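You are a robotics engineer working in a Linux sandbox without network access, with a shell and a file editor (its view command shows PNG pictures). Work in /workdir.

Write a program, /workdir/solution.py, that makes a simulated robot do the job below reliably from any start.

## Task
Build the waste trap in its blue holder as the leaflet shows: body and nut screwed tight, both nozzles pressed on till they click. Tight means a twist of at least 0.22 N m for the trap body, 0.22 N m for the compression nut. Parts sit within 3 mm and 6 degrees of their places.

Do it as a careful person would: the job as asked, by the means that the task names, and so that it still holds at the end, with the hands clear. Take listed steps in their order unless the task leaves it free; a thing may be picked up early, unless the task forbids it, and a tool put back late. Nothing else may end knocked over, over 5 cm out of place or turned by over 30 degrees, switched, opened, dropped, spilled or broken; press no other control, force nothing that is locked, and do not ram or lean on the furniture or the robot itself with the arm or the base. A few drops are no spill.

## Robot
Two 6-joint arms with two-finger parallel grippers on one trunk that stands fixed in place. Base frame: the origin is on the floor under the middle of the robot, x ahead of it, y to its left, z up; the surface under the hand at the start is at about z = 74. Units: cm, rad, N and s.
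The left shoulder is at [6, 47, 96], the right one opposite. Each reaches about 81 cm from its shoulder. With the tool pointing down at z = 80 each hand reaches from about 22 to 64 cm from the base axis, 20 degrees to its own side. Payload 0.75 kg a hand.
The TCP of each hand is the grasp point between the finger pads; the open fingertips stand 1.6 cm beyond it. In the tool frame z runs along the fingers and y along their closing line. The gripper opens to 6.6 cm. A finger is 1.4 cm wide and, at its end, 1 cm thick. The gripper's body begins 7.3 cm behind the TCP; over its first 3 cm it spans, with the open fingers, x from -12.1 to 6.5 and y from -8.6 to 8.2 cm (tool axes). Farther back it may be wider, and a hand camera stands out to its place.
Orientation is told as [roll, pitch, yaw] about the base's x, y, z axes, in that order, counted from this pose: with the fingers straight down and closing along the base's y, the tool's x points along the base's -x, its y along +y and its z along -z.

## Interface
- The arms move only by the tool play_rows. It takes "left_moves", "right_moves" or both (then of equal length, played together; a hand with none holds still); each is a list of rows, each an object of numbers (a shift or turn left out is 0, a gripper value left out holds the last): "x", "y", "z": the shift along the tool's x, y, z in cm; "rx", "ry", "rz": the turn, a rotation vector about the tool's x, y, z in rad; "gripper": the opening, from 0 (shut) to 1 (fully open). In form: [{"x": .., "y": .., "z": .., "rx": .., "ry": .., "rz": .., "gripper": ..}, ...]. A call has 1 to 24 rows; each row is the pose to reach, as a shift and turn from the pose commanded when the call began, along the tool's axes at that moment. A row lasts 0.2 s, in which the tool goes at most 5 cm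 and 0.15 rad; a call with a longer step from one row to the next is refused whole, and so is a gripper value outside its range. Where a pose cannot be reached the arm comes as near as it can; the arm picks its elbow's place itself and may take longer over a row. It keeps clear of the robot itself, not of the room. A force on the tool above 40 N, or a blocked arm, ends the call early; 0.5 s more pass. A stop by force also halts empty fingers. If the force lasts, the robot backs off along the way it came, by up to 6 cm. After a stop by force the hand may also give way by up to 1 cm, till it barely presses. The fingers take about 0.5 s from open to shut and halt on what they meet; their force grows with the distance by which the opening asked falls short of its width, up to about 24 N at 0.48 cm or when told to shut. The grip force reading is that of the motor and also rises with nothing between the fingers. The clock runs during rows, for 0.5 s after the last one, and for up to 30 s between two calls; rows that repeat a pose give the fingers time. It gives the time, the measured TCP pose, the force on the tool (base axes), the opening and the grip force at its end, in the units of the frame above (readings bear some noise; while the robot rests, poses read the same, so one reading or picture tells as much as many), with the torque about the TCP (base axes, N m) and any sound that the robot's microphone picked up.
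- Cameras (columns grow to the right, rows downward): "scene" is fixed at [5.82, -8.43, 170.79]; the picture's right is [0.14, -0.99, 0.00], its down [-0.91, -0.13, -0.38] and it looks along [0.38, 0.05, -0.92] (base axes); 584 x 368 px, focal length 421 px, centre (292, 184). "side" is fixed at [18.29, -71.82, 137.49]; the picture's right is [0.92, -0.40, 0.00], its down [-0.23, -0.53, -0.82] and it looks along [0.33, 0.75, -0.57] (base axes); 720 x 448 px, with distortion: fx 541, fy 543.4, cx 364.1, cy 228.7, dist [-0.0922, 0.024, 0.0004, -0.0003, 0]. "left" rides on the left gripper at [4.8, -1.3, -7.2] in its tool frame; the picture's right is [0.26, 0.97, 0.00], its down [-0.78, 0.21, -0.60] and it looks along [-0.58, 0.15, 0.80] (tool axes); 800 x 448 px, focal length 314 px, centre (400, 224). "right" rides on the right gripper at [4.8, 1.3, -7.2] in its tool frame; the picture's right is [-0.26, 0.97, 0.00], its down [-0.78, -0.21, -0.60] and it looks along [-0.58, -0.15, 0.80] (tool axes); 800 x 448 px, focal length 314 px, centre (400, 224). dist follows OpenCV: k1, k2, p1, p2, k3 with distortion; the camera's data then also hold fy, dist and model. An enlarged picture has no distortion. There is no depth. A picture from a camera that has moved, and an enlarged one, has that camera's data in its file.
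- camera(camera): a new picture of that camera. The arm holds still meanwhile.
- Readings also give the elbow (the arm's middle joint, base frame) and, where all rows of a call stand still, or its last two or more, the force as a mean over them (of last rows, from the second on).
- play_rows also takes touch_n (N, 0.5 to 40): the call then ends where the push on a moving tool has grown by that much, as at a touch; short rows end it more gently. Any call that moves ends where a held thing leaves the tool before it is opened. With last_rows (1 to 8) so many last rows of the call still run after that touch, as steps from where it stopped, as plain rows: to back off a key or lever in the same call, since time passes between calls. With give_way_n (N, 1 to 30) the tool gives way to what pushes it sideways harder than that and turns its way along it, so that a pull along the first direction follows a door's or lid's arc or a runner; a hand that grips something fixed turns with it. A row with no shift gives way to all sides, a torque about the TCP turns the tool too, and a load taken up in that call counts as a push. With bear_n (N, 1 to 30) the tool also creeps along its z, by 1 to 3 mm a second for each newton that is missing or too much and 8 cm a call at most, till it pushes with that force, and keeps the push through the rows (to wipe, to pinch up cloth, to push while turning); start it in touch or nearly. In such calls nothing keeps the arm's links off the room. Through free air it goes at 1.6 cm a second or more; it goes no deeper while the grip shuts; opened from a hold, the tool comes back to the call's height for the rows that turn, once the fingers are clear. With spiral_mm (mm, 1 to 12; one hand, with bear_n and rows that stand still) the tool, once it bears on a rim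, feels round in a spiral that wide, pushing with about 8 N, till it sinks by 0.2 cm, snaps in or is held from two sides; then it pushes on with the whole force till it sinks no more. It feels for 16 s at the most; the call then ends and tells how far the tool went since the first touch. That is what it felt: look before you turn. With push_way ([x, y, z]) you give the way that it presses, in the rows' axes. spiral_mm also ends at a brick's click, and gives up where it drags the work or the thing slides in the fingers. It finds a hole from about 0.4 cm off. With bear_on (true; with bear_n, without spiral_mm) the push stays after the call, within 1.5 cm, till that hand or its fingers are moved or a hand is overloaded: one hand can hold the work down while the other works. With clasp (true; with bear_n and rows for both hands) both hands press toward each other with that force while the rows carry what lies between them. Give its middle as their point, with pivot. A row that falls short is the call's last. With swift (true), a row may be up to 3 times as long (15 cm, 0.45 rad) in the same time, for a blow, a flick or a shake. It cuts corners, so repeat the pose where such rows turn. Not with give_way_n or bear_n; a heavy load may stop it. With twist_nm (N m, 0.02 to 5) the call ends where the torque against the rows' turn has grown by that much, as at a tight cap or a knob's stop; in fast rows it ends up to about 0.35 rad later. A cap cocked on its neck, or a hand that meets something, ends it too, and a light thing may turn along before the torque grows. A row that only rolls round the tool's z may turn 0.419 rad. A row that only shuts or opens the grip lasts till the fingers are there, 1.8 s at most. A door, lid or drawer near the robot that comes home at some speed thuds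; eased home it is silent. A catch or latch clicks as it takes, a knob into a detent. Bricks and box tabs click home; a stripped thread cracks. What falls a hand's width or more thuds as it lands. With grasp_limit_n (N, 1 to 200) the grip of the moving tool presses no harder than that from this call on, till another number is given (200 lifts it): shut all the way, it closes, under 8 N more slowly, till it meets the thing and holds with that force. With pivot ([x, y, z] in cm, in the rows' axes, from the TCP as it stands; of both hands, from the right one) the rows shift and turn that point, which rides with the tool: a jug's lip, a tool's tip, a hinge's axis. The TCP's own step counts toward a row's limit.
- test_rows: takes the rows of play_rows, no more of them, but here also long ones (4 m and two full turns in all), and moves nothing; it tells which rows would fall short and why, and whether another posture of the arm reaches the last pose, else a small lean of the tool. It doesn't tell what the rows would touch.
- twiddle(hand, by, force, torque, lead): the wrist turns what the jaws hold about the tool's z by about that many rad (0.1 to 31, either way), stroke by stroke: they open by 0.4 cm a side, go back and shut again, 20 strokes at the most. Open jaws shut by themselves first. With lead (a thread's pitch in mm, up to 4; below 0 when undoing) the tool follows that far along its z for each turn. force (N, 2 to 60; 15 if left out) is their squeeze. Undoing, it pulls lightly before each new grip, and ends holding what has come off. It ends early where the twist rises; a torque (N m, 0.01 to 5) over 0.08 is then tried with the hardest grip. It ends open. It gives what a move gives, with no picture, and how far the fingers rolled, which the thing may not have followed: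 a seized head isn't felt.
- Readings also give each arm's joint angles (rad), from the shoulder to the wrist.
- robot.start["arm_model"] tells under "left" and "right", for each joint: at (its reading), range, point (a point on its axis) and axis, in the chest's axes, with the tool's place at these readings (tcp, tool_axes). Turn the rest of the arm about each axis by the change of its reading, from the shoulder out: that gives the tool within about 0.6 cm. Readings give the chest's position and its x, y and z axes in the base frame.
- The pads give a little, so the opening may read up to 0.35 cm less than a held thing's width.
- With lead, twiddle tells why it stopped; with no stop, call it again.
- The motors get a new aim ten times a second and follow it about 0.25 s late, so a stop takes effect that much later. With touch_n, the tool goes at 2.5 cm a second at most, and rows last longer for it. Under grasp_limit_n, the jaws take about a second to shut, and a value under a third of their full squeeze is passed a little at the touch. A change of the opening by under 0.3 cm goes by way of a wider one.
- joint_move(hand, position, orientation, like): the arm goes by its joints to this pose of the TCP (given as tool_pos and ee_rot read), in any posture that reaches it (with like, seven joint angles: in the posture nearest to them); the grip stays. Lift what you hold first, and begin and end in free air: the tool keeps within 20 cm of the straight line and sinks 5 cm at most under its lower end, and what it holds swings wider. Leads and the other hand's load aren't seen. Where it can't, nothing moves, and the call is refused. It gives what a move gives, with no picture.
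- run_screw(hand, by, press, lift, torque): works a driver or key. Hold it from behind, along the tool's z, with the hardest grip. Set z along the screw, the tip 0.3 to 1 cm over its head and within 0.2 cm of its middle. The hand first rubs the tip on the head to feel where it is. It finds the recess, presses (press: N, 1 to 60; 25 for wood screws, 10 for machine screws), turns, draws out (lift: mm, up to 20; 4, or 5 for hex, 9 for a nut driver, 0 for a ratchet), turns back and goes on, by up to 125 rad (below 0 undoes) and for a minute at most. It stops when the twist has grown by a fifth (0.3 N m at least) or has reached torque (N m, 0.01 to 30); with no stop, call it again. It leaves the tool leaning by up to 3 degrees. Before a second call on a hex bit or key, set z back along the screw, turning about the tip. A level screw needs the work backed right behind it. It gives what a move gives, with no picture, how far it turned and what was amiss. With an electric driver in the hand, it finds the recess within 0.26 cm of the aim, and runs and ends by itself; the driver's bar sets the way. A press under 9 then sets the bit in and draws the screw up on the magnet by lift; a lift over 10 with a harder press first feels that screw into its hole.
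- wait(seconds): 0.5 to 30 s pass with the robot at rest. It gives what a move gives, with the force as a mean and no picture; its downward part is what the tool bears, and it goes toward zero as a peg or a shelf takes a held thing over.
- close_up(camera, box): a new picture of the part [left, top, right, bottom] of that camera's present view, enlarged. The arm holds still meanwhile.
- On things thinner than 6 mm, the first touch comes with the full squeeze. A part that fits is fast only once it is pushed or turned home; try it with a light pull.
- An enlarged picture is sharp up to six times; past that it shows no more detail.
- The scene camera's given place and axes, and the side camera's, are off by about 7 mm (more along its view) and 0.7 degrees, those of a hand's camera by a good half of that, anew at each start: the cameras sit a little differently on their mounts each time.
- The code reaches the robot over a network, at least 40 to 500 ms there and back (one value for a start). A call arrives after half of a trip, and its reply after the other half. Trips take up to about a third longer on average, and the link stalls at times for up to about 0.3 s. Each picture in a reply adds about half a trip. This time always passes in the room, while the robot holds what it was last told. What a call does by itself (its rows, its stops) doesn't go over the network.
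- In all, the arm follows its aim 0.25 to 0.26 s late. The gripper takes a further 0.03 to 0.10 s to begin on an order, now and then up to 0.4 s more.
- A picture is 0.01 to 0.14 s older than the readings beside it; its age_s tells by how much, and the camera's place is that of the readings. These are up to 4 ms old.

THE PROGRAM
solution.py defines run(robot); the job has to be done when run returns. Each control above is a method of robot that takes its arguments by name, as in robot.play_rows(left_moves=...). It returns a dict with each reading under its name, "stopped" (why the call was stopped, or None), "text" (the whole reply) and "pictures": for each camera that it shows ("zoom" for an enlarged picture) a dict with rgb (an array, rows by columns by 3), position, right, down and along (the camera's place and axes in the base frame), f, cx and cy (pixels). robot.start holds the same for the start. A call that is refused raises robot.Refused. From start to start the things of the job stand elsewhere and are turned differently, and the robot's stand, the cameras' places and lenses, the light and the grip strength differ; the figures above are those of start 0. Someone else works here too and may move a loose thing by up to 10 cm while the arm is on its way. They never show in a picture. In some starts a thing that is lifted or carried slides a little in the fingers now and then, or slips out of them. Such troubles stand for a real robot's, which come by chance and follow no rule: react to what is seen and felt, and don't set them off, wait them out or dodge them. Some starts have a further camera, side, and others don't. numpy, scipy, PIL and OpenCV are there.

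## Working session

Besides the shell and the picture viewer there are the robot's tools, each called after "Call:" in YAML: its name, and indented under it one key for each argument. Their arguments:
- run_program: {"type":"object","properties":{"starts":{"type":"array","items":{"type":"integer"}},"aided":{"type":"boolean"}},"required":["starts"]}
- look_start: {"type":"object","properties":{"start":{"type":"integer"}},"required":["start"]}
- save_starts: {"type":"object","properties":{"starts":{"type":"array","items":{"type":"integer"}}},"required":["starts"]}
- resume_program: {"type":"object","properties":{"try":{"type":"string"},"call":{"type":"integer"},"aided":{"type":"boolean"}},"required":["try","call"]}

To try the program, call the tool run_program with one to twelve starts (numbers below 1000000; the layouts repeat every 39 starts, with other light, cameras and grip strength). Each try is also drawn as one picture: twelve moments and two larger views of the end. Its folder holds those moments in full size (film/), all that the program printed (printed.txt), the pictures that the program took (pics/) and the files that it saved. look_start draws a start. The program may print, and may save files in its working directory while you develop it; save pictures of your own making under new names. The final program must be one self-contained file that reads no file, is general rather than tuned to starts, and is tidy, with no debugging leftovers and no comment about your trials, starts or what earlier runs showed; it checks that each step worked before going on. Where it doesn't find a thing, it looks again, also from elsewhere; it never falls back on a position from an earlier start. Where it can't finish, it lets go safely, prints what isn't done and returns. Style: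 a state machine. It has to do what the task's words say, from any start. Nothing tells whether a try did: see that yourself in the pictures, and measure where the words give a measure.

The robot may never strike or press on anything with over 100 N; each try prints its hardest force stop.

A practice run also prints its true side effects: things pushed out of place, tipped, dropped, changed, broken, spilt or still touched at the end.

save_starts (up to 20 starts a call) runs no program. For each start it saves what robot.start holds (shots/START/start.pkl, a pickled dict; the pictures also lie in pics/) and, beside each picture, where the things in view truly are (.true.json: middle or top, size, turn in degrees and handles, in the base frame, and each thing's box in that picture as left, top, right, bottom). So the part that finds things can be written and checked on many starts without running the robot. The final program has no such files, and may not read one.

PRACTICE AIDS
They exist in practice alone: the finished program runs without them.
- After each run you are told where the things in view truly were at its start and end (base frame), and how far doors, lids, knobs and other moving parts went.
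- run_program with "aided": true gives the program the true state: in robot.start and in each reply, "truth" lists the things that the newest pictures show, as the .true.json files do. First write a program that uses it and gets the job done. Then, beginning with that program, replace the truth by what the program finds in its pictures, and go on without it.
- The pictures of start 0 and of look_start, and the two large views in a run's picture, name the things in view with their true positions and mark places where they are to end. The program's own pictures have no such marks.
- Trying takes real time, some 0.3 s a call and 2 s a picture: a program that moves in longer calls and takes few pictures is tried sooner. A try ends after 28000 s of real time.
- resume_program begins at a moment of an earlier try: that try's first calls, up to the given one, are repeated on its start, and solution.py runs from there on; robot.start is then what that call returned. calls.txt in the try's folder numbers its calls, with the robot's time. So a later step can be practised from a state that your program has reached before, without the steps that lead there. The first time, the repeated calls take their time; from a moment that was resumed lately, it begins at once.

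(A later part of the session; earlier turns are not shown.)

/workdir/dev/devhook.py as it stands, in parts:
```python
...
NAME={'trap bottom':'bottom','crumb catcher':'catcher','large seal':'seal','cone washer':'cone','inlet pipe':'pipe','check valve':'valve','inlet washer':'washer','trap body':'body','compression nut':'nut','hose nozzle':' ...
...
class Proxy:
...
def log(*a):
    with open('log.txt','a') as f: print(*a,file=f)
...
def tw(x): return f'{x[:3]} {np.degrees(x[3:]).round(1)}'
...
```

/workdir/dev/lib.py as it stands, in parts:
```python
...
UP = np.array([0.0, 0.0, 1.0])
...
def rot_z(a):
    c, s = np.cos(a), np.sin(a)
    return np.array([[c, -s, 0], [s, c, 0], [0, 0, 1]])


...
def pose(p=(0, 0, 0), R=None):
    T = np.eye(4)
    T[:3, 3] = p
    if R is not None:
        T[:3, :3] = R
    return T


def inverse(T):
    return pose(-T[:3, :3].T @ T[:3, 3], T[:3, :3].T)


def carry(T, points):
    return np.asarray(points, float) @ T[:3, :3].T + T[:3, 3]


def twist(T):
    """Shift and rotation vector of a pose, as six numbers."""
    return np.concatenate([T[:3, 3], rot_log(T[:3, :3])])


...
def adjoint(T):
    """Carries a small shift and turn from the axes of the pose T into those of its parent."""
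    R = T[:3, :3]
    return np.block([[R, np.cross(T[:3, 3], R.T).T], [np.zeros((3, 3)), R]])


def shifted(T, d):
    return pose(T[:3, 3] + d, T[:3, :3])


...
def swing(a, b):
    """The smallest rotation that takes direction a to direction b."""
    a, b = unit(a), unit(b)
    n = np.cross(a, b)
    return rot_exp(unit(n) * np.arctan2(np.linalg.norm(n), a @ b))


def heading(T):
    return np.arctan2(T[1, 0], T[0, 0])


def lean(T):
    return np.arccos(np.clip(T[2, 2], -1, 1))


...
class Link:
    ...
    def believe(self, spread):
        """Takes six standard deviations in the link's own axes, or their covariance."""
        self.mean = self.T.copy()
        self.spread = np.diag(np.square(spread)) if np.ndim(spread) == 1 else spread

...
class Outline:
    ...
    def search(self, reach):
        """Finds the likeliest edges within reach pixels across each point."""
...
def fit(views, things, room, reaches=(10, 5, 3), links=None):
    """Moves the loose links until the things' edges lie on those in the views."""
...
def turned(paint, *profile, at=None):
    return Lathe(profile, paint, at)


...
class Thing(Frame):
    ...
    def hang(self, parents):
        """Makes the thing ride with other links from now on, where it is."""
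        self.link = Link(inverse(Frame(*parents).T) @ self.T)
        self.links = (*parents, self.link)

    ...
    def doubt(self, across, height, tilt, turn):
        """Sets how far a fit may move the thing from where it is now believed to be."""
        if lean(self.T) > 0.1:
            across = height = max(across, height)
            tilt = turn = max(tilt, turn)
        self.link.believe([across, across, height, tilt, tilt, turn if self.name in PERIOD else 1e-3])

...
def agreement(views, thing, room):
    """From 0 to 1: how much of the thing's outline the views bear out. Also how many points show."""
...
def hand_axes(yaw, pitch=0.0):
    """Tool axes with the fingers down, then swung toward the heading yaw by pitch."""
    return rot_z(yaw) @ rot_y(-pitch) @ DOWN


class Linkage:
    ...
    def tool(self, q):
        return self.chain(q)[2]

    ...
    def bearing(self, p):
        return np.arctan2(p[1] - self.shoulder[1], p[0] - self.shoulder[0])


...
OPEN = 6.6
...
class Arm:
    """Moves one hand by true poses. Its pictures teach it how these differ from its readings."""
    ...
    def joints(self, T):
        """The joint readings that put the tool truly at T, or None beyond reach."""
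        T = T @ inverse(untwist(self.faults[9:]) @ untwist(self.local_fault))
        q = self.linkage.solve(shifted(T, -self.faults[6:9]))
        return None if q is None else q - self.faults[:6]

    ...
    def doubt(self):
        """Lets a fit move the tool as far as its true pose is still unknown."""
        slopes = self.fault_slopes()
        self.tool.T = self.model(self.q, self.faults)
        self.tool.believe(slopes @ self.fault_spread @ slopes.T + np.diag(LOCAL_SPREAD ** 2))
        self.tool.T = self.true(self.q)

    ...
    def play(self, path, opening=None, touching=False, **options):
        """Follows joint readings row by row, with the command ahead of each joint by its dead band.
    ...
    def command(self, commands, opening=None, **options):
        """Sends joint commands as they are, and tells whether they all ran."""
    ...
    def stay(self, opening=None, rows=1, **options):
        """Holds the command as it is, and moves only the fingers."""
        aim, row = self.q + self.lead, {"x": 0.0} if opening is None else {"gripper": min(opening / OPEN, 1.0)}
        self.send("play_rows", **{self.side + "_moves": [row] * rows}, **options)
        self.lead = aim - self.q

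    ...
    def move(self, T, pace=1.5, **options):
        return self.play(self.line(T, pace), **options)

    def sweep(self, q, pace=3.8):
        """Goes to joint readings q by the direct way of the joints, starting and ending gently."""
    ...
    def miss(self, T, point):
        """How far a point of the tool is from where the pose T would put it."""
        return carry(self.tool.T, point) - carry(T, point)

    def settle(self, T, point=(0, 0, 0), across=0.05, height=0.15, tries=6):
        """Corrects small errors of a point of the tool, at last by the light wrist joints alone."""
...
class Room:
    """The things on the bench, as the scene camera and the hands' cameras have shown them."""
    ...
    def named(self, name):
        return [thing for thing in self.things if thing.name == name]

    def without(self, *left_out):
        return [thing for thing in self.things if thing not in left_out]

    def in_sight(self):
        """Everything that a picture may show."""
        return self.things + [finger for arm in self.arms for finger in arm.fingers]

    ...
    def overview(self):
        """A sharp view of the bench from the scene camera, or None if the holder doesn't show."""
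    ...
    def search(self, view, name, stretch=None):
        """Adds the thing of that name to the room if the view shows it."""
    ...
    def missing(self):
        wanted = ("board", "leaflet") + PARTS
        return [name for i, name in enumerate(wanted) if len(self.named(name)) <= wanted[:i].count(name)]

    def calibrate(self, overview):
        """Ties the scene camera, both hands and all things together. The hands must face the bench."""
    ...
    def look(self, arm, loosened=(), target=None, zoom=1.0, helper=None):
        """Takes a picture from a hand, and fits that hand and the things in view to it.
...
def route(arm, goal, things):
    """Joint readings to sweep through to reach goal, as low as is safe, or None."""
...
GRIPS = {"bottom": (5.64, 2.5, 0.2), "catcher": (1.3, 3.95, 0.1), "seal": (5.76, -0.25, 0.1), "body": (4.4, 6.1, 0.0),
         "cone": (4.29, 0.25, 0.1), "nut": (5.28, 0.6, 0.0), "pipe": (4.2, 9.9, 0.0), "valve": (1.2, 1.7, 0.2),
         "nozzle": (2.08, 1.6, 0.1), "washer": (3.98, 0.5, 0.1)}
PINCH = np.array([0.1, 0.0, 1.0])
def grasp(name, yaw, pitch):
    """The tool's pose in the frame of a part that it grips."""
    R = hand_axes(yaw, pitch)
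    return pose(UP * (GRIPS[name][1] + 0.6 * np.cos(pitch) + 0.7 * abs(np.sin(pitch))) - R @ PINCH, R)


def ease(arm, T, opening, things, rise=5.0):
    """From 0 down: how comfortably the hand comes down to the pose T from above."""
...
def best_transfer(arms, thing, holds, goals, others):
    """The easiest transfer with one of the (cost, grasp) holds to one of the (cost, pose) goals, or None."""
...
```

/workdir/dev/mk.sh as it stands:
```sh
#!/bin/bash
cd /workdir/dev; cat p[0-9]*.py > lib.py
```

```bash
cd /workdir/dev; cat > q1.py <<'EOF'
class Trouble(Exception):
    """A step has not worked."""


class Step:
    """A part's place on its base: the heights there of its foot at the first rim, once put in, and once fast."""

    def __init__(self, name, base, entry, rest, seat=None, aside=0.0, push=0.6):
        self.name, self.base, self.entry, self.rest, self.aside, self.push = name, base, entry, rest, aside, push
        self.seat = rest if seat is None else seat


STEPS = (Step("bottom", "holder", 2.82, 1.2, push=1.0), Step("catcher", "bottom", 5.6, 2.1), Step("seal", "bottom", 5.6, 4.0),
         Step("body", "bottom", 5.6, 5.28, 4.5), Step("cone", "body", 7.8, 7.35), Step("nut", "body", 8.25, 7.5, 6.35),
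         Step("pipe", "body", 8.55, 2.5, push=1.0), Step("valve", "pipe", 9.5, 8.0, aside=4.8), Step("valve", "pipe", 9.5, 8.0, aside=-4.8),
         Step("nozzle", "pipe", 10.8, 8.5, aside=4.8), Step("nozzle", "pipe", 10.8, 8.5, aside=-4.8),
         Step("washer", "pipe", 11.5, 10.77))


class Job:
    def __init__(self, robot):
        self.robot = robot
        self.arms = [Arm(robot, side) for side in ("left", "right")]
        self.room, self.index = Room(robot, self.arms), 0

    def travel(self, arm, q):
        for other in self.arms:
            if other is not arm and np.abs(other.q - other.home).max() > 0.1:
                self.travel_alone(other, other.home)
        self.travel_alone(arm, q)

    def travel_alone(self, arm, q):
        for stop in route(arm, q, self.room.without(arm.held)):
            arm.sweep(stop)

    def survey(self):
        room = self.room
        for arm in self.arms:
            arm.sweep(arm.home)
        view = room.overview()
        for name in room.missing():
            room.search(view, name)
        for arm in self.arms:
            p = np.array([room.holder.T[0, 3] - 12, room.holder.T[1, 3] / 2 + np.sign(arm.linkage.shoulder[1]) * 24, 102])
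            arm.sweep(arm.joints(pose(p, hand_axes(arm.linkage.bearing(p), 0.33))))
        room.calibrate(view)

    def base(self, step):
        return self.room.named(step.base)[0]

    def place(self, step, height, yaw):
        """The pose of a step's part with its foot at that height on its base."""
        base = self.base(step).T
        return base @ pose((step.aside, 0, height), rot_z(yaw - heading(base)))

    def vantage(self, arm, thing, pitch, distance):
        for turn in (0, 0.5, -0.5, 1.0, -1.0):
            R = hand_axes(arm.linkage.bearing(thing.middle) + turn, pitch)
            T = pose(thing.middle - distance * R[:, 2], R)
            if ease(arm, shifted(T, -2 * UP), OPEN, self.room.things) > -0.8:
                return arm.joints(T)
        return None

    def study(self, thing):
        """Finds from the side how the hexagon under the trap bottom is turned."""
        room = self.room
        for arm in sorted(self.arms, key=lambda arm: np.linalg.norm(thing.middle - arm.linkage.shoulder)):
            q = self.vantage(arm, thing, 0.55, 10.0)
            if q is not None:
                break
        self.travel(arm, q)
        thing.doubt(0.5, 0.05, 0.02, 0.01)
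        view, start, results = room.look(arm, [thing]), thing.link.T, []
        for turn in np.arange(6) * np.pi / 18:
            thing.link.T = start @ pose(R=rot_z(turn))
            thing.doubt(0.03, 0.01, 0.002, 0.1)
            fit([view], [thing], room.in_sight(), (6, 3), [thing.link])
            results.append((agreement([view], thing, room.in_sight())[0], thing.link.T))
        thing.link.T = max(results, key=lambda result: result[0])[1]
        log('  hex', [(round(a, 2), round(np.degrees(heading(T)) % 60)) for a, T in results], 'was', round(np.degrees(heading(start)) % 60), 'truth', [(u['yaw'] + 90) % 60 for u in self.robot.truth or [] if u['name'] == 'trap bottom'])

    def plan(self, step):
        room, name = self.room, step.name
        if name == "bottom":
            self.study(room.named(name)[0])
        yaws = {"bottom": np.arange(6) * np.pi / 3, "pipe": [np.pi / 2, -np.pi / 2]}.get(name, np.arange(16) * np.pi / 8)
        pitches = (0.0,) if name in ("body", "nut") else (-0.2, 0.0, 0.1, 0.2, 0.35, 0.5, 0.7)
        holds = [(abs(p - GRIPS[name][2]), grasp(name, y, p)) for y in np.arange(24) * np.pi / 12 for p in pitches]
        goals = [(0.0, self.place(step, step.rest, heading(room.holder.T) + yaw)) for yaw in yaws]
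        options = [(best_transfer(self.arms, thing, holds, goals, room.without(thing)), thing)
                   for thing in room.named(name) if not thing.built]
        self.way, self.part = max((o for o in options if o[0]), key=lambda o: o[0].score)
        log(name, self.way.arm.side, 'score', round(self.way.score, 2), 'pitch', np.degrees(np.arccos(-self.way.hold[2, 2])).round())

    def pick(self):
        arm, part, room, way = self.way.arm, self.part, self.room, self.way
        self.travel(arm, arm.joints(shifted(part.T @ way.hold, 5.5 * UP)))
        part.doubt(0.5, 0.05, 0.05, 0.01 if part.name == "bottom" else 0.1)
        room.look(arm, [part])
        top = part.solid.corners[:, 2].max() - GRIPS[part.name][1]
        arm.move(shifted(part.T @ way.hold, (top + 1.0) * UP), 1.0, opening=way.opening)
        part.doubt(0.2, 0.03, 0.02, 0.01)
        room.look(arm, [part])
        arm.move(part.T @ way.hold, 0.5)
        first = arm.miss(part.T @ way.hold, PINCH)
        arm.settle(part.T @ way.hold, PINCH, 0.12, 0.12, 4)
        log('  down', first, 'settled', arm.miss(part.T @ way.hold, PINCH), 'agreement', np.round(agreement([room.last], part, room.in_sight()), 2))
        self.grip(arm, part)
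        arm.move(shifted(arm.tool.T, 4 * UP), 0.8)
        self.feel(arm)

    def grip(self, arm, part):
        arm.stay(0.0)
        log('  gripped', arm.opening, 'of', GRIPS[part.name][0], arm.reply[arm.side + '_grip_force'], arm.miss(part.T @ self.way.hold, PINCH))
        if abs(arm.opening + 0.1 - GRIPS[part.name][0]) > 0.35:
            raise Trouble("grip")
        part.hang([arm.tool])
        arm.held = part
        axis = part.link.T[:3, 2]
        middle = carry(part.link.T, (0, 0, carry(inverse(part.link.T), PINCH)[2]))
        square = swing(axis, axis * [1, 0, 1])
        part.link.T = pose(middle * [1, 0, 1] - square @ middle, square) @ part.link.T

    def feel(self, arm, scale=1.0):
        part, before = arm.held, arm.held.link.T
        carried = adjoint(inverse(part.link.T) @ pose(PINCH))
        spread = carried @ np.diag(np.square(scale * np.array([0.15, 0.05, 0.15, 0.01, 0.04, 0.04]))) @ carried.T
        keep = np.array([1, 1, 1, 1, 1, 0.1])
        part.link.believe(spread * np.outer(keep, keep))
        self.room.look(arm, [part])
        merit = agreement([self.room.last], part, self.room.in_sight())
        log('  in hand moved', tw(twist(pose(-PINCH) @ part.link.T @ inverse(before) @ pose(PINCH))), 'opening', arm.opening, 'agreement', np.round(merit, 2))

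    def aim(self, step, height, turn=0.0, aside=(0, 0)):
        """The tool pose that holds the part over its seat, with its foot at that height on its base."""
        T = self.place(step, height, heading(self.way.goal) + turn)
        return shifted(T, (*aside, 0)) @ inverse(self.part.link.T)

    def hover(self, step):
        arm, room = self.way.arm, self.room
        self.travel(arm, arm.joints(self.aim(step, step.entry + 3.0)))
        self.feel(arm)
        arm.move(self.aim(step, step.entry + 1.0), 0.6)
        self.feel(arm, 0.5)

    def where(self, step):
        T = inverse(self.base(step).T) @ self.part.T
        return f'{T[:3, 3] - [step.aside, 0, 0]} lean {np.degrees(lean(T)):.1f} F {self.way.arm.force.round()} op {self.way.arm.opening}'

    def height(self, step):
        return (inverse(self.base(step).T) @ self.part.T)[2, 3]

    def insert(self, step):
        """Works the part down to its rest with small twists, and circles where it sticks."""
        arm, stalls = self.way.arm, 0
        while stalls < 5:
            before = self.height(step)
            low = max(min(before, step.entry + 0.2) - step.push * (1 + 0.15 * stalls), step.rest - 0.4)
            turn, radius = min(0.05 + 0.08 * stalls, 0.25), 0.08 * max(stalls - 1, 0)
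            poses = [self.aim(step, before + (low - before) * min(share * 2, 1), turn * np.sin(2 * np.pi * share),
                              radius * np.array([np.cos(2 * np.pi * share), np.sin(2 * np.pi * share)]))
                     for share in np.arange(1, 13) / 12]
            arm.play([arm.joints(T) for T in poses], touching=True)
            log(f'  insert {stalls}', self.where(step))
            if self.height(step) < step.rest + 0.12:
                return True
            stalls = stalls + 1 if self.height(step) > before - 0.15 else 0
        return False

    def unload(self, arm):
        arm.play([arm.q], touching=True)

    def screw(self, step):
        arm, part, sense = self.way.arm, self.part, -self.way.arm.linkage.sense
        total = 0
        for stroke in range(8):
            while sense * arm.q[5] < 2.4:
                by, start = min(1.6, 2.8 - sense * arm.q[5]), arm.q[5]
                goal = arm.joints(shifted(arm.tool.T, -UP * 0.25 * by / 6.28)) - arm.q
                goal[5] = sense * by
                through = arm.command([arm.q + arm.lead + goal * k / 8 for k in range(1, 9)], twist_nm=0.15)
                total += sense * (arm.q[5] - start)
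                log(f'  turned {total:.2f}', self.where(step), 'M', arm.moment, 'lead', (arm.lead * 1e3).round())
                if not through:
                    for k in range(6):
                        arm.command([arm.q + arm.lead + sense * 0.03 * np.eye(6)[5]] * 3)
                        log(f'    more q6 {sense * arm.q[5]:.3f}', 'M', arm.moment, 'lead', (arm.lead * 1e3).round())
                        if abs(arm.moment[2]) > 0.4:
                            return
                    break
            self.unload(arm)
            part.hang(self.base(step).links)
            arm.held = None
            arm.stay(OPEN)
            back = np.r_[arm.q[:5], -sense * 2.6]
            arm.sweep(back)
            part.link.T = pose((0, 0, part.link.T[2, 3]), rot_z(heading(part.link.T)))
            part.doubt(0.05, 0.15, 0.01, 0.2)
            self.room.look(arm, [part])
            self.tell()
            T = part.T @ grasp(part.name, 0, 0)
            T = pose(carry(T, (PINCH[0], 0, 0)), swing(arm.tool.T[:3, 2], T[:3, 2]) @ arm.tool.T[:3, :3])
            arm.settle(T, (0, 0, 0), 0.1, 0.2, 4)
            self.way.hold = inverse(part.T) @ T
            self.grip(arm, part)
            arm.move(shifted(arm.tool.T, -0.25 * UP), touching=True)

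    def release(self, step):
        arm, part, room = self.way.arm, self.part, self.room
        part.hang(self.base(step).links)
        arm.held = None
        self.unload(arm)
        arm.stay(min(GRIPS[part.name][0] + 0.8, OPEN))
        arm.move(shifted(arm.tool.T, (part.solid.corners[:, 2].max() - GRIPS[part.name][1] + 2.5) * UP), 0.7)
        arm.stay(OPEN)
        part.link.T = pose((step.aside, 0, part.link.T[2, 3]), rot_z(heading(part.link.T)))
        part.doubt(0.1, 0.3, 0.02, 0.1)
        room.look(arm, [part])
        part.built = True
        log('  released', self.where(step), 'agreement', np.round(agreement([room.last], part, room.in_sight()), 2))
        self.tell()
        assert agreement([room.last], part, room.in_sight())[0] > .2

    def tell(self):
        log('  truth', ' '.join(f"{NAME[u['name']]} {np.round(np.array(u['centre'][:2])-self.room.holder.T[:2,3],1)} {u['foot_top_z'][0]} t{u['tilt']} y{u['yaw']:.0f};" for u in self.robot.truth or [] if u['name'] in NAME and np.linalg.norm(u['centre'][:2]-self.room.holder.T[:2,3])<6))


EOF
cat > e9.py <<'EOF'
@guarded
def run(robot):
    job=Job(Proxy(robot)); job.survey()
    for step in STEPS:
        job.plan(step); job.pick(); job.hover(step); ok=job.insert(step)
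        if not ok:
            log('  STUCK'); job.feel(job.way.arm); log(job.where(step)); job.tell()
            if job.height(step)>step.entry-.25: return
        if step.seat<step.rest: job.screw(step)
        job.release(step)
EOF
sh mk.sh; cat lib.py q1.py devhook.py e9.py > ../solution.py
```

```text
(no output)
```

Call:
run_program:
  starts: [19,3,4]
  aided: true

```text
start 19: the program ran to its end; ended at 104 s after 43 calls; force stops 0; side effects: none; picture: runs/019_start19/film.png
truly, at the start (base frame, cm): trap bottom middle [33.3, 7.0, 76.8], turned -96.0 degrees; crumb catcher middle [34.3, 16.9, 76.5], turned -114.0 degrees; large seal middle [61.7, 12.1, 75.8], turned -89.0 degrees; cone washer middle [37.2, -14.1, 74.4], turned 104.0 degrees; inlet pipe middle [49.1, -18.3, 79.7], turned -178.0 degrees; check valve middle [40.5, 15.2, 75.4], turned 28.0 degrees; check valve middle [31.9, -8.8, 75.4], turned -96.0 degrees; inlet washer middle [47.8, -5.1, 74.8], turned 146.0 degrees; trap body middle [49.4, 14.4, 77.9], turned -97.0 degrees; compression nut middle [33.9, -22.9, 75.1], turned 18.0 degrees; hose nozzle middle [50.1, 2.2, 76.2], turned -56.0 degrees; hose nozzle middle [51.1, -26.1, 76.2], turned -90.0 degrees; cloth rail middle [39.9, -37.7, 74.7], turned -90.0 degrees; caddy frame middle [55.5, -41.0, 77.0], turned -93.0 degrees; white jet middle [33.7, 34.4, 74.6], turned -90.0 degrees; drip dish middle [38.5, -60.5, 75.8], turned -90.0 degrees
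truly, at the end (base frame, cm): trap bottom middle [41.5, 1.0, 78.0], turned -90.0 degrees; crumb catcher middle [39.9, 23.0, 76.5], turned -113.0 degrees; large seal middle [61.7, 12.1, 75.8], turned -89.0 degrees; cone washer middle [37.2, -14.1, 74.4], turned 104.0 degrees; inlet pipe middle [49.1, -18.3, 79.7], turned -178.0 degrees; check valve middle [40.5, 15.2, 75.4], turned 28.0 degrees; check valve middle [31.9, -8.8, 75.4], turned -96.0 degrees; inlet washer middle [47.8, -5.1, 74.8], turned 146.0 degrees; trap body middle [49.4, 14.4, 77.9], turned -97.0 degrees; compression nut middle [33.9, -22.9, 75.1], turned 18.0 degrees; hose nozzle middle [50.1, 2.2, 76.2], turned -56.0 degrees; hose nozzle middle [51.1, -26.1, 76.2], turned -90.0 degrees; white jet middle [33.7, 34.4, 74.6], turned -90.0 degrees; hub nut middle [40.0, 35.0, 74.9], turned -90.0 degrees; white jet middle [33.7, 39.1, 74.6], turned -90.0 degrees; bearing washer middle [48.0, 35.8, 75.7], turned -90.0 degrees

start 3: the program ran to its end; ended at 191 s after 84 calls; force stops 0; side effects: none; picture: runs/019_start3/film.png
truly, at the start (base frame, cm): trap bottom middle [33.7, -4.9, 76.8], turned -118.0 degrees; crumb catcher middle [46.5, 5.5, 76.5], turned 73.0 degrees; large seal middle [58.5, 6.0, 75.8], turned -90.0 degrees; cone washer middle [65.0, -11.6, 74.4], turned -104.0 degrees; inlet pipe middle [60.2, -27.2, 80.5], turned 32.0 degrees; check valve middle [52.5, 4.0, 75.4], turned -174.0 degrees; check valve middle [49.7, -9.4, 75.4], turned 55.0 degrees; inlet washer middle [33.7, 3.8, 74.6], turned 84.0 degrees; trap body middle [35.6, 12.1, 77.9], turned -160.0 degrees; compression nut middle [34.1, -23.3, 75.1], turned -146.0 degrees; hose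 nozzle middle [46.6, -31.0, 76.2], turned 16.0 degrees; hose nozzle middle [43.2, -22.4, 76.2], turned -22.0 degrees; white jet middle [33.7, 24.4, 74.6], turned -90.0 degrees; hub nut middle [40.0, 25.0, 74.9], turned -90.0 degrees; white jet middle [33.7, 29.1, 74.6], turned -90.0 degrees; bearing washer middle [48.0, 25.8, 75.7], turned -90.0 degrees
truly, at the end (base frame, cm): trap bottom middle [41.5, -9.0, 78.0], turned -150.0 degrees; crumb catcher middle [41.7, -9.0, 79.8], turned 72.0 degrees; large seal middle [41.6, -9.1, 79.5], turned -111.0 degrees; cone washer middle [65.0, -11.6, 74.4], turned -104.0 degrees; inlet pipe middle [60.2, -27.2, 80.5], turned 32.0 degrees; check valve middle [52.5, 4.0, 75.4], turned -174.0 degrees; check valve middle [49.7, -9.4, 75.4], turned 55.0 degrees; inlet washer middle [33.7, 3.8, 74.6], turned 84.0 degrees; trap body middle [35.6, 12.1, 77.9], turned -160.0 degrees; compression nut middle [34.1, -23.3, 75.1], turned -146.0 degrees; hose nozzle middle [46.6, -31.0, 76.2], turned 16.0 degrees; hose nozzle middle [43.2, -22.4, 76.2], turned -22.0 degrees; parts board middle [58.5, -9.0, 75.5], turned -90.0 degrees; hub nut middle [40.0, 25.0, 74.9], turned -90.0 degrees; white jet middle [33.7, 24.4, 74.6], turned -90.0 degrees; bearing washer middle [48.0, 25.8, 75.7], turned -90.0 degrees

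start 4: the program ran to its end; ended at 176 s after 72 calls; force stops 0; side effects: none; picture: runs/019_start4/film.png
truly, at the start (base frame, cm): trap bottom middle [28.7, 22.4, 76.8], turned -89.0 degrees; crumb catcher middle [31.7, -9.1, 76.5], turned 65.0 degrees; large seal middle [53.5, 16.0, 75.8], turned -90.0 degrees; cone washer middle [56.5, 2.6, 75.2], turned -55.0 degrees; inlet pipe middle [56.3, -13.3, 80.5], turned -70.0 degrees; check valve middle [39.4, -7.9, 75.4], turned 115.0 degrees; check valve middle [33.6, -16.6, 75.4], turned -157.0 degrees; inlet washer middle [50.2, 27.8, 74.6], turned 133.0 degrees; trap body middle [40.3, 21.3, 77.9], turned -133.0 degrees; compression nut middle [44.7, 7.6, 75.1], turned -54.0 degrees; hose nozzle middle [28.1, 9.7, 76.2], turned -40.0 degrees; hose nozzle middle [30.8, -24.0, 76.2], turned -4.0 degrees; white jet middle [28.7, 34.4, 74.6], turned -90.0 degrees; hub nut middle [35.0, 35.0, 74.9], turned -90.0 degrees; bearing washer middle [43.0, 35.8, 75.7], turned -90.0 degrees; white jet middle [28.7, 39.1, 74.6], turned -90.0 degrees
truly, at the end (base frame, cm): trap bottom middle [36.5, 1.0, 78.0], turned -150.0 degrees; crumb catcher middle [36.6, 1.1, 79.8], turned 66.0 degrees; large seal middle [53.5, 16.0, 75.8], turned -90.0 degrees; cone washer middle [56.5, 2.6, 75.2], turned -55.0 degrees; inlet pipe middle [56.3, -13.3, 80.5], turned -70.0 degrees; check valve middle [39.4, -7.9, 75.4], turned 115.0 degrees; check valve middle [33.6, -16.6, 75.4], turned -157.0 degrees; inlet washer middle [50.2, 27.8, 74.6], turned 133.0 degrees; trap body middle [40.3, 21.3, 77.9], turned -133.0 degrees; compression nut middle [44.7, 7.6, 75.1], turned -54.0 degrees; hose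 nozzle middle [28.1, 9.7, 76.2], turned -40.0 degrees; hose nozzle middle [30.8, -24.0, 76.2], turned -4.0 degrees; parts board middle [53.5, 1.0, 75.5], turned -90.0 degrees; bearing washer middle [43.0, 35.8, 75.7], turned -90.0 degrees; salt cap middle [53.0, 41.0, 75.0], turned -90.0 degrees; leaflet middle [72.6, -1.1, 87.3], turned -92.0 degrees
```

```bash
cd /workdir; ls; ls dev; wc -l dev/*.py; ls runs | tail -12; for s in 19 3 4; do echo "=== $s"; tail -40 runs/019_start$s/log.txt; cat runs/019_start$s/printed.txt | tail -20; done
```

```text
dev
pics
runs
shots
solution.py
start0
P.json
ba.py
data.py
devhook.py
e1.py
e10.py
e11.py
e2.py
e3.py
e4.py
e5.py
e6.py
e7.py
e8.py
e9.py
kin.py
lib.py
mk.sh
mont.py
p0_head.py
p1_solid.py
p2_fit.py
p4_shapes.py
p5_find.py
p6_linkage.py
p7_arm.py
p8_room.py
p9_plan.py
q1.py
shapes0.py
show.py
tr.py
viz.py
xlib.py
    76 dev/ba.py
    17 dev/data.py
    68 dev/devhook.py
    19 dev/e1.py
    35 dev/e10.py
    29 dev/e11.py
    16 dev/e2.py
    35 dev/e3.py
    17 dev/e4.py
    16 dev/e5.py
    18 dev/e6.py
    30 dev/e7.py
    30 dev/e8.py
    10 dev/e9.py
    20 dev/kin.py
  1284 dev/lib.py
    10 dev/mont.py
   100 dev/p0_head.py
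   157 dev/p1_solid.py
   269 dev/p2_fit.py
    79 dev/p4_shapes.py
   203 dev/p5_find.py
    55 dev/p6_linkage.py
   186 dev/p7_arm.py
   115 dev/p8_room.py
   120 dev/p9_plan.py
   227 dev/q1.py
    60 dev/shapes0.py
    11 dev/show.py
    25 dev/tr.py
    11 dev/viz.py
    51 dev/xlib.py
  3399 total
014_start2
014_start3
014_start9
015_start19
016_start19
016_start3
017_start19
017_start3
018_start19
019_start19
019_start3
019_start4
=== 19
  look 16 left tool moved [ 0.17 -0.32 -0.07] [0.9 0.  0.5]  2.4s
  hex [(np.float64(0.47), 55), (np.float64(0.46), 7), (np.float64(0.45), 17), (np.float64(0.44), 26), (np.float64(0.46), 39), (np.float64(0.47), 49)] was 57 truth [54.0]
bottom left score -0.0 pitch 11.0
  look 18 left tool moved [ 0.12  0.04 -0.01] [-0.1  0.6 -0.1]  2.4s
  look 20 left tool moved [ 0.   -0.03  0.01] [0.1 0.  0. ]  1.2s
  down [-0.01  0.04 -0.02] settled [-0.01  0.04 -0.02] agreement [  0.06 353.  ]
  gripped 5.55 of 5.64 26.7 [-0.01  0.07 -0.  ]
  look 24 left tool moved [ 0.01 -0.02 -0.02] [ 0.  0. -0.]  0.9s
  in hand moved [-0.04  0.03 -0.01] [-0.1  0.   0. ] opening 5.55 agreement [  0.49 349.  ]
  look 27 left tool moved [-0.1   0.02  0.06] [-0.3 -0.  -0.2]  2.3s
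  in hand moved [0.   0.   0.01] [-0.   0.1  0. ] opening 5.55 agreement [  0.5 350. ]
  look 29 left tool moved [-0.02 -0.02  0.02] [ 0. -0.  0.] bottom[-0.13  0.02 -0.01] 0.9s
  in hand moved [-0.  0. -0.] [-0. -0.  0.] opening 5.55 agreement [  0.5 350. ]
  insert 0 [0.1  0.05 2.03] lean 0.3 F [-6.  8.  2.] op 5.55
  insert 0 [0.1  0.04 1.2 ] lean 0.1 F [-9. 12.  3.] op 5.55
  look 36 left tool moved [-0.02  0.03 -0.  ] [-0. -0. -0.]  0.9s
  released [ 0.04 -0.04  1.19] lean 0.1 F [ 0. -0. -3.] op 6.43 agreement [  0.54 304.  ]
  truth bottom [-0.2 -0. ] 75.2 t0 y-90;
catcher left score -0.32 pitch 6.0
  look 38 left tool moved [0.04 0.04 0.04] [-0.1  0.2  0.1]  2.3s
  look 40 left tool moved [-0.01 -0.02 -0.02] [-0.  0.  0.]  1.0s
  down [ 0.11 -0.02  0.15] settled [-0.    0.07 -0.04] agreement [  0. 283.]
  gripped 0.02 of 1.3 18.7 [ 0.02  0.06 -0.02]
Traceback (most recent call last):
  File "solution.py", line 1577, in run
    try: f(robot)
         ~^^^^^^^
  File "solution.py", line 1584, in run
    job.plan(step); job.pick(); job.hover(step); ok=job.insert(step)
                    ~~~~~~~~^^
  File "solution.py", line 1392, in pick
    self.grip(arm, part)
    ~~~~~~~~~^^^^^^^^^^^
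  File "solution.py", line 1400, in grip
    raise Trouble("grip")
<run_path>.Trouble: grip

=== 3
  in hand moved [-0. -0.  0.] [ 0.  0. -0.] opening 1.15 agreement [  0.34 273.  ]
  insert 0 [0.   0.12 5.23] lean 0.2 F [-7. 10. -3.] op 1.15
  insert 0 [0.09 0.04 4.7 ] lean 0.3 F [ 11. -17.  -0.] op 1.15
  insert 0 [0.05 0.09 3.95] lean 0.3 F [ 14. -20.  -1.] op 1.15
  insert 0 [ 0.13 -0.11  3.65] lean 0.2 F [  9. -13.   0.] op 1.15
  insert 0 [ 0.12 -0.08  3.38] lean 0.3 F [-3.  5.  0.] op 1.15
  insert 0 [-0.03  0.11  2.46] lean 0.5 F [ 11. -17.   0.] op 1.15
  insert 0 [ 0.13 -0.07  2.08] lean 0.2 F [ 11. -18.   5.] op 1.15
  look 61 left tool moved [ 0.   -0.02  0.01] [-0.1 -0.1 -0. ] catcher[0.13 0.06 0.09] 0.8s
  released [0.09 0.06 2.17] lean 0.2 F [ 1. -2. -1.] op 6.59 agreement [  0.41 164.  ]
  truth bottom [ 0.5 -0.3] 75.2 t0 y-150; catcher [ 0.6 -0.3] 77.3 t0 y72;
seal left score -0.84 pitch 29.0
  look 64 left tool moved [-0.13 -0.02 -0.03] [ 0.2 -0.1 -0.2] seal[-0.15 -0.02 -0.01] 1.2s
  look 66 left tool moved [ 0.01 -0.01  0.01] [-0.1  0.3  0.1]  0.4s
  down [ 0.04 -0.02  0.16] settled [ 0.02 -0.09  0.11] agreement [  0.02 148.  ]
  gripped 5.62 of 5.76 33.4 [ 0.04 -0.08  0.12]
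  look 71 left tool moved [-0.01 -0.01 -0.01] [-0.  -0.1  0. ]  0.4s
  in hand moved [-0.05  0.01 -0.03] [-0.8  0.1  0.6] opening 5.62 agreement [  0.82 144.  ]
  look 74 left tool moved [-0.    0.05  0.05] [ 0.1 -0.1  0.1] seal[ 0.12  0.04 -0.1 ] 2.2s
  in hand moved [ 0.   -0.   -0.01] [-0.  0.  0.] opening 5.62 agreement [  0.8 144. ]
  look 76 left tool moved [ 0.01 -0.01  0.03] [-0.  0.  0.]  0.7s
  in hand moved [-0. -0.  0.] [ 0.1  0.  -0. ] opening 5.62 agreement [  0.79 143.  ]
  insert 0 [-0.07  0.02  5.06] lean 0.4 F [-11.  17.   2.] op 5.56
  insert 0 [-0.07  0.01  4.28] lean 0.2 F [-6. 10.  2.] op 5.56
  insert 0 [ 0.01 -0.28  4.11] lean 0.4 F [ 2. -5.  6.] op 5.58
  look 84 left tool moved [-0.    0.06 -0.05] [0.1 0.  0. ]  0.8s
  released [ 0.05 -0.06  4.08] lean 0.3 F [  7. -12.  -2.] op 6.58 agreement [ 0.85 76.  ]
  truth bottom [ 0.4 -0.3] 75.2 t0 y-150; catcher [ 0.6 -0.3] 77.3 t0 y72; seal [ 0.5 -0.4] 79.2 t0 y-111;
Traceback (most recent call last):
  File "solution.py", line 1577, in run
    try: f(robot)
         ~^^^^^^^
  File "solution.py", line 1584, in run
    job.plan(step); job.pick(); job.hover(step); ok=job.insert(step)
    ~~~~~~~~^^^^^^
  File "solution.py", line 1376, in plan
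    self.way, self.part = max((o for o in options if o[0]), key=lambda o: o[0].score)
                          ~~~^^^^^^^^^^^^^^^^^^^^^^^^^^^^^^^^^^^^^^^^^^^^^^^^^^^^^^^^
ValueError: max() iterable argument is empty

=== 4
  released [ 0.02 -0.01  1.2 ] lean 0.1 F [  7. -11.  -1.] op 6.48 agreement [  0.56 308.  ]
  truth bottom [ 0.4 -0.6] 75.2 t0 y-148;
catcher right score -0.32 pitch 6.0
  look 41 right tool moved [ 0.01 -0.12  0.06] [-0.2  0.1 -0.3]  2.6s
  look 43 right tool moved [-0.01  0.04 -0.03] [-0. -0. -0.]  0.8s
  down [-0.   -0.08 -0.12] settled [-0.   -0.08 -0.12] agreement [  0.14 300.  ]
  gripped 1.14 of 1.3 32.5 [-0.   -0.09 -0.12]
  look 47 right tool moved [ 0.01  0.01 -0.01] [ 0. -0.  0.]  0.9s
  in hand moved [ 0.01 -0.01 -0.04] [ 0.  -0.2 -0. ] opening 1.14 agreement [  0.4 256. ]
  look 51 right tool moved [-0.06 -0.21  0.08] [ 0.3 -0.1  0.3] catcher[ 0.23  0.   -0.09] 2.1s
  in hand moved [ 0.   -0.   -0.01] [-0. -0.  0.] opening 1.14 agreement [  0.42 257.  ]
  look 53 right tool moved [-0.01 -0.02  0.01] [-0. -0. -0.]  1.0s
  in hand moved [ 0.   -0.   -0.01] [ 0.   0.2 -0. ] opening 1.14 agreement [  0.4 258. ]
  insert 0 [-0.07  0.06  4.94] lean 0.1 F [4. 6. 4.] op 1.14
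  insert 0 [-0.13 -0.15  3.99] lean 0.6 F [ -9. -16.   0.] op 1.14
  insert 0 [-0.19 -0.02  3.07] lean 0.4 F [ -9. -16.   1.] op 1.14
  insert 0 [-0.14 -0.11  2.24] lean 0.4 F [-3. -5.  2.] op 1.14
  insert 0 [0.16 0.19 2.07] lean 0.5 F [ 5.  8. 10.] op 1.15
  look 63 right tool moved [-0.03 -0.01 -0.01] [-0. -0.  0.] catcher[0.02 0.08 0.11] 1.0s
  released [0.   0.04 2.18] lean 0.1 F [ 4.  7. -2.] op 6.57 agreement [  0.42 200.  ]
  truth bottom [ 0.4 -0.6] 75.2 t0 y-150; catcher [ 0.5 -0.5] 77.3 t0 y66;
seal left score -0.28 pitch 6.0
  look 66 left tool moved [-0.07 -0.01  0.  ] [ 0.   0.2 -0. ] leaflet[ 0.18 -0.01  0.  ] seal[-0.26  0.16 -0.01] 1.4s
  look 68 left tool moved [ 0.04  0.01 -0.03] [0.  0.2 0.1] leaflet[ 0.14 -0.01  0.  ] seal[-0.16  0.05  0.  ] 0.5s
  down [ 0.01 -0.04 -0.13] settled [ 0.09  0.01 -0.01] agreement [  0.07 150.  ]
  gripped 0.0 of 5.76 23.2 [0.08 0.01 0.  ]
Traceback (most recent call last):
  File "solution.py", line 1577, in run
    try: f(robot)
         ~^^^^^^^
  File "solution.py", line 1584, in run
    job.plan(step); job.pick(); job.hover(step); ok=job.insert(step)
                    ~~~~~~~~^^
  File "solution.py", line 1392, in pick
    self.grip(arm, part)
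    ~~~~~~~~~^^^^^^^^^^^
  File "solution.py", line 1400, in grip
    raise Trouble("grip")
<run_path>.Trouble: grip
```

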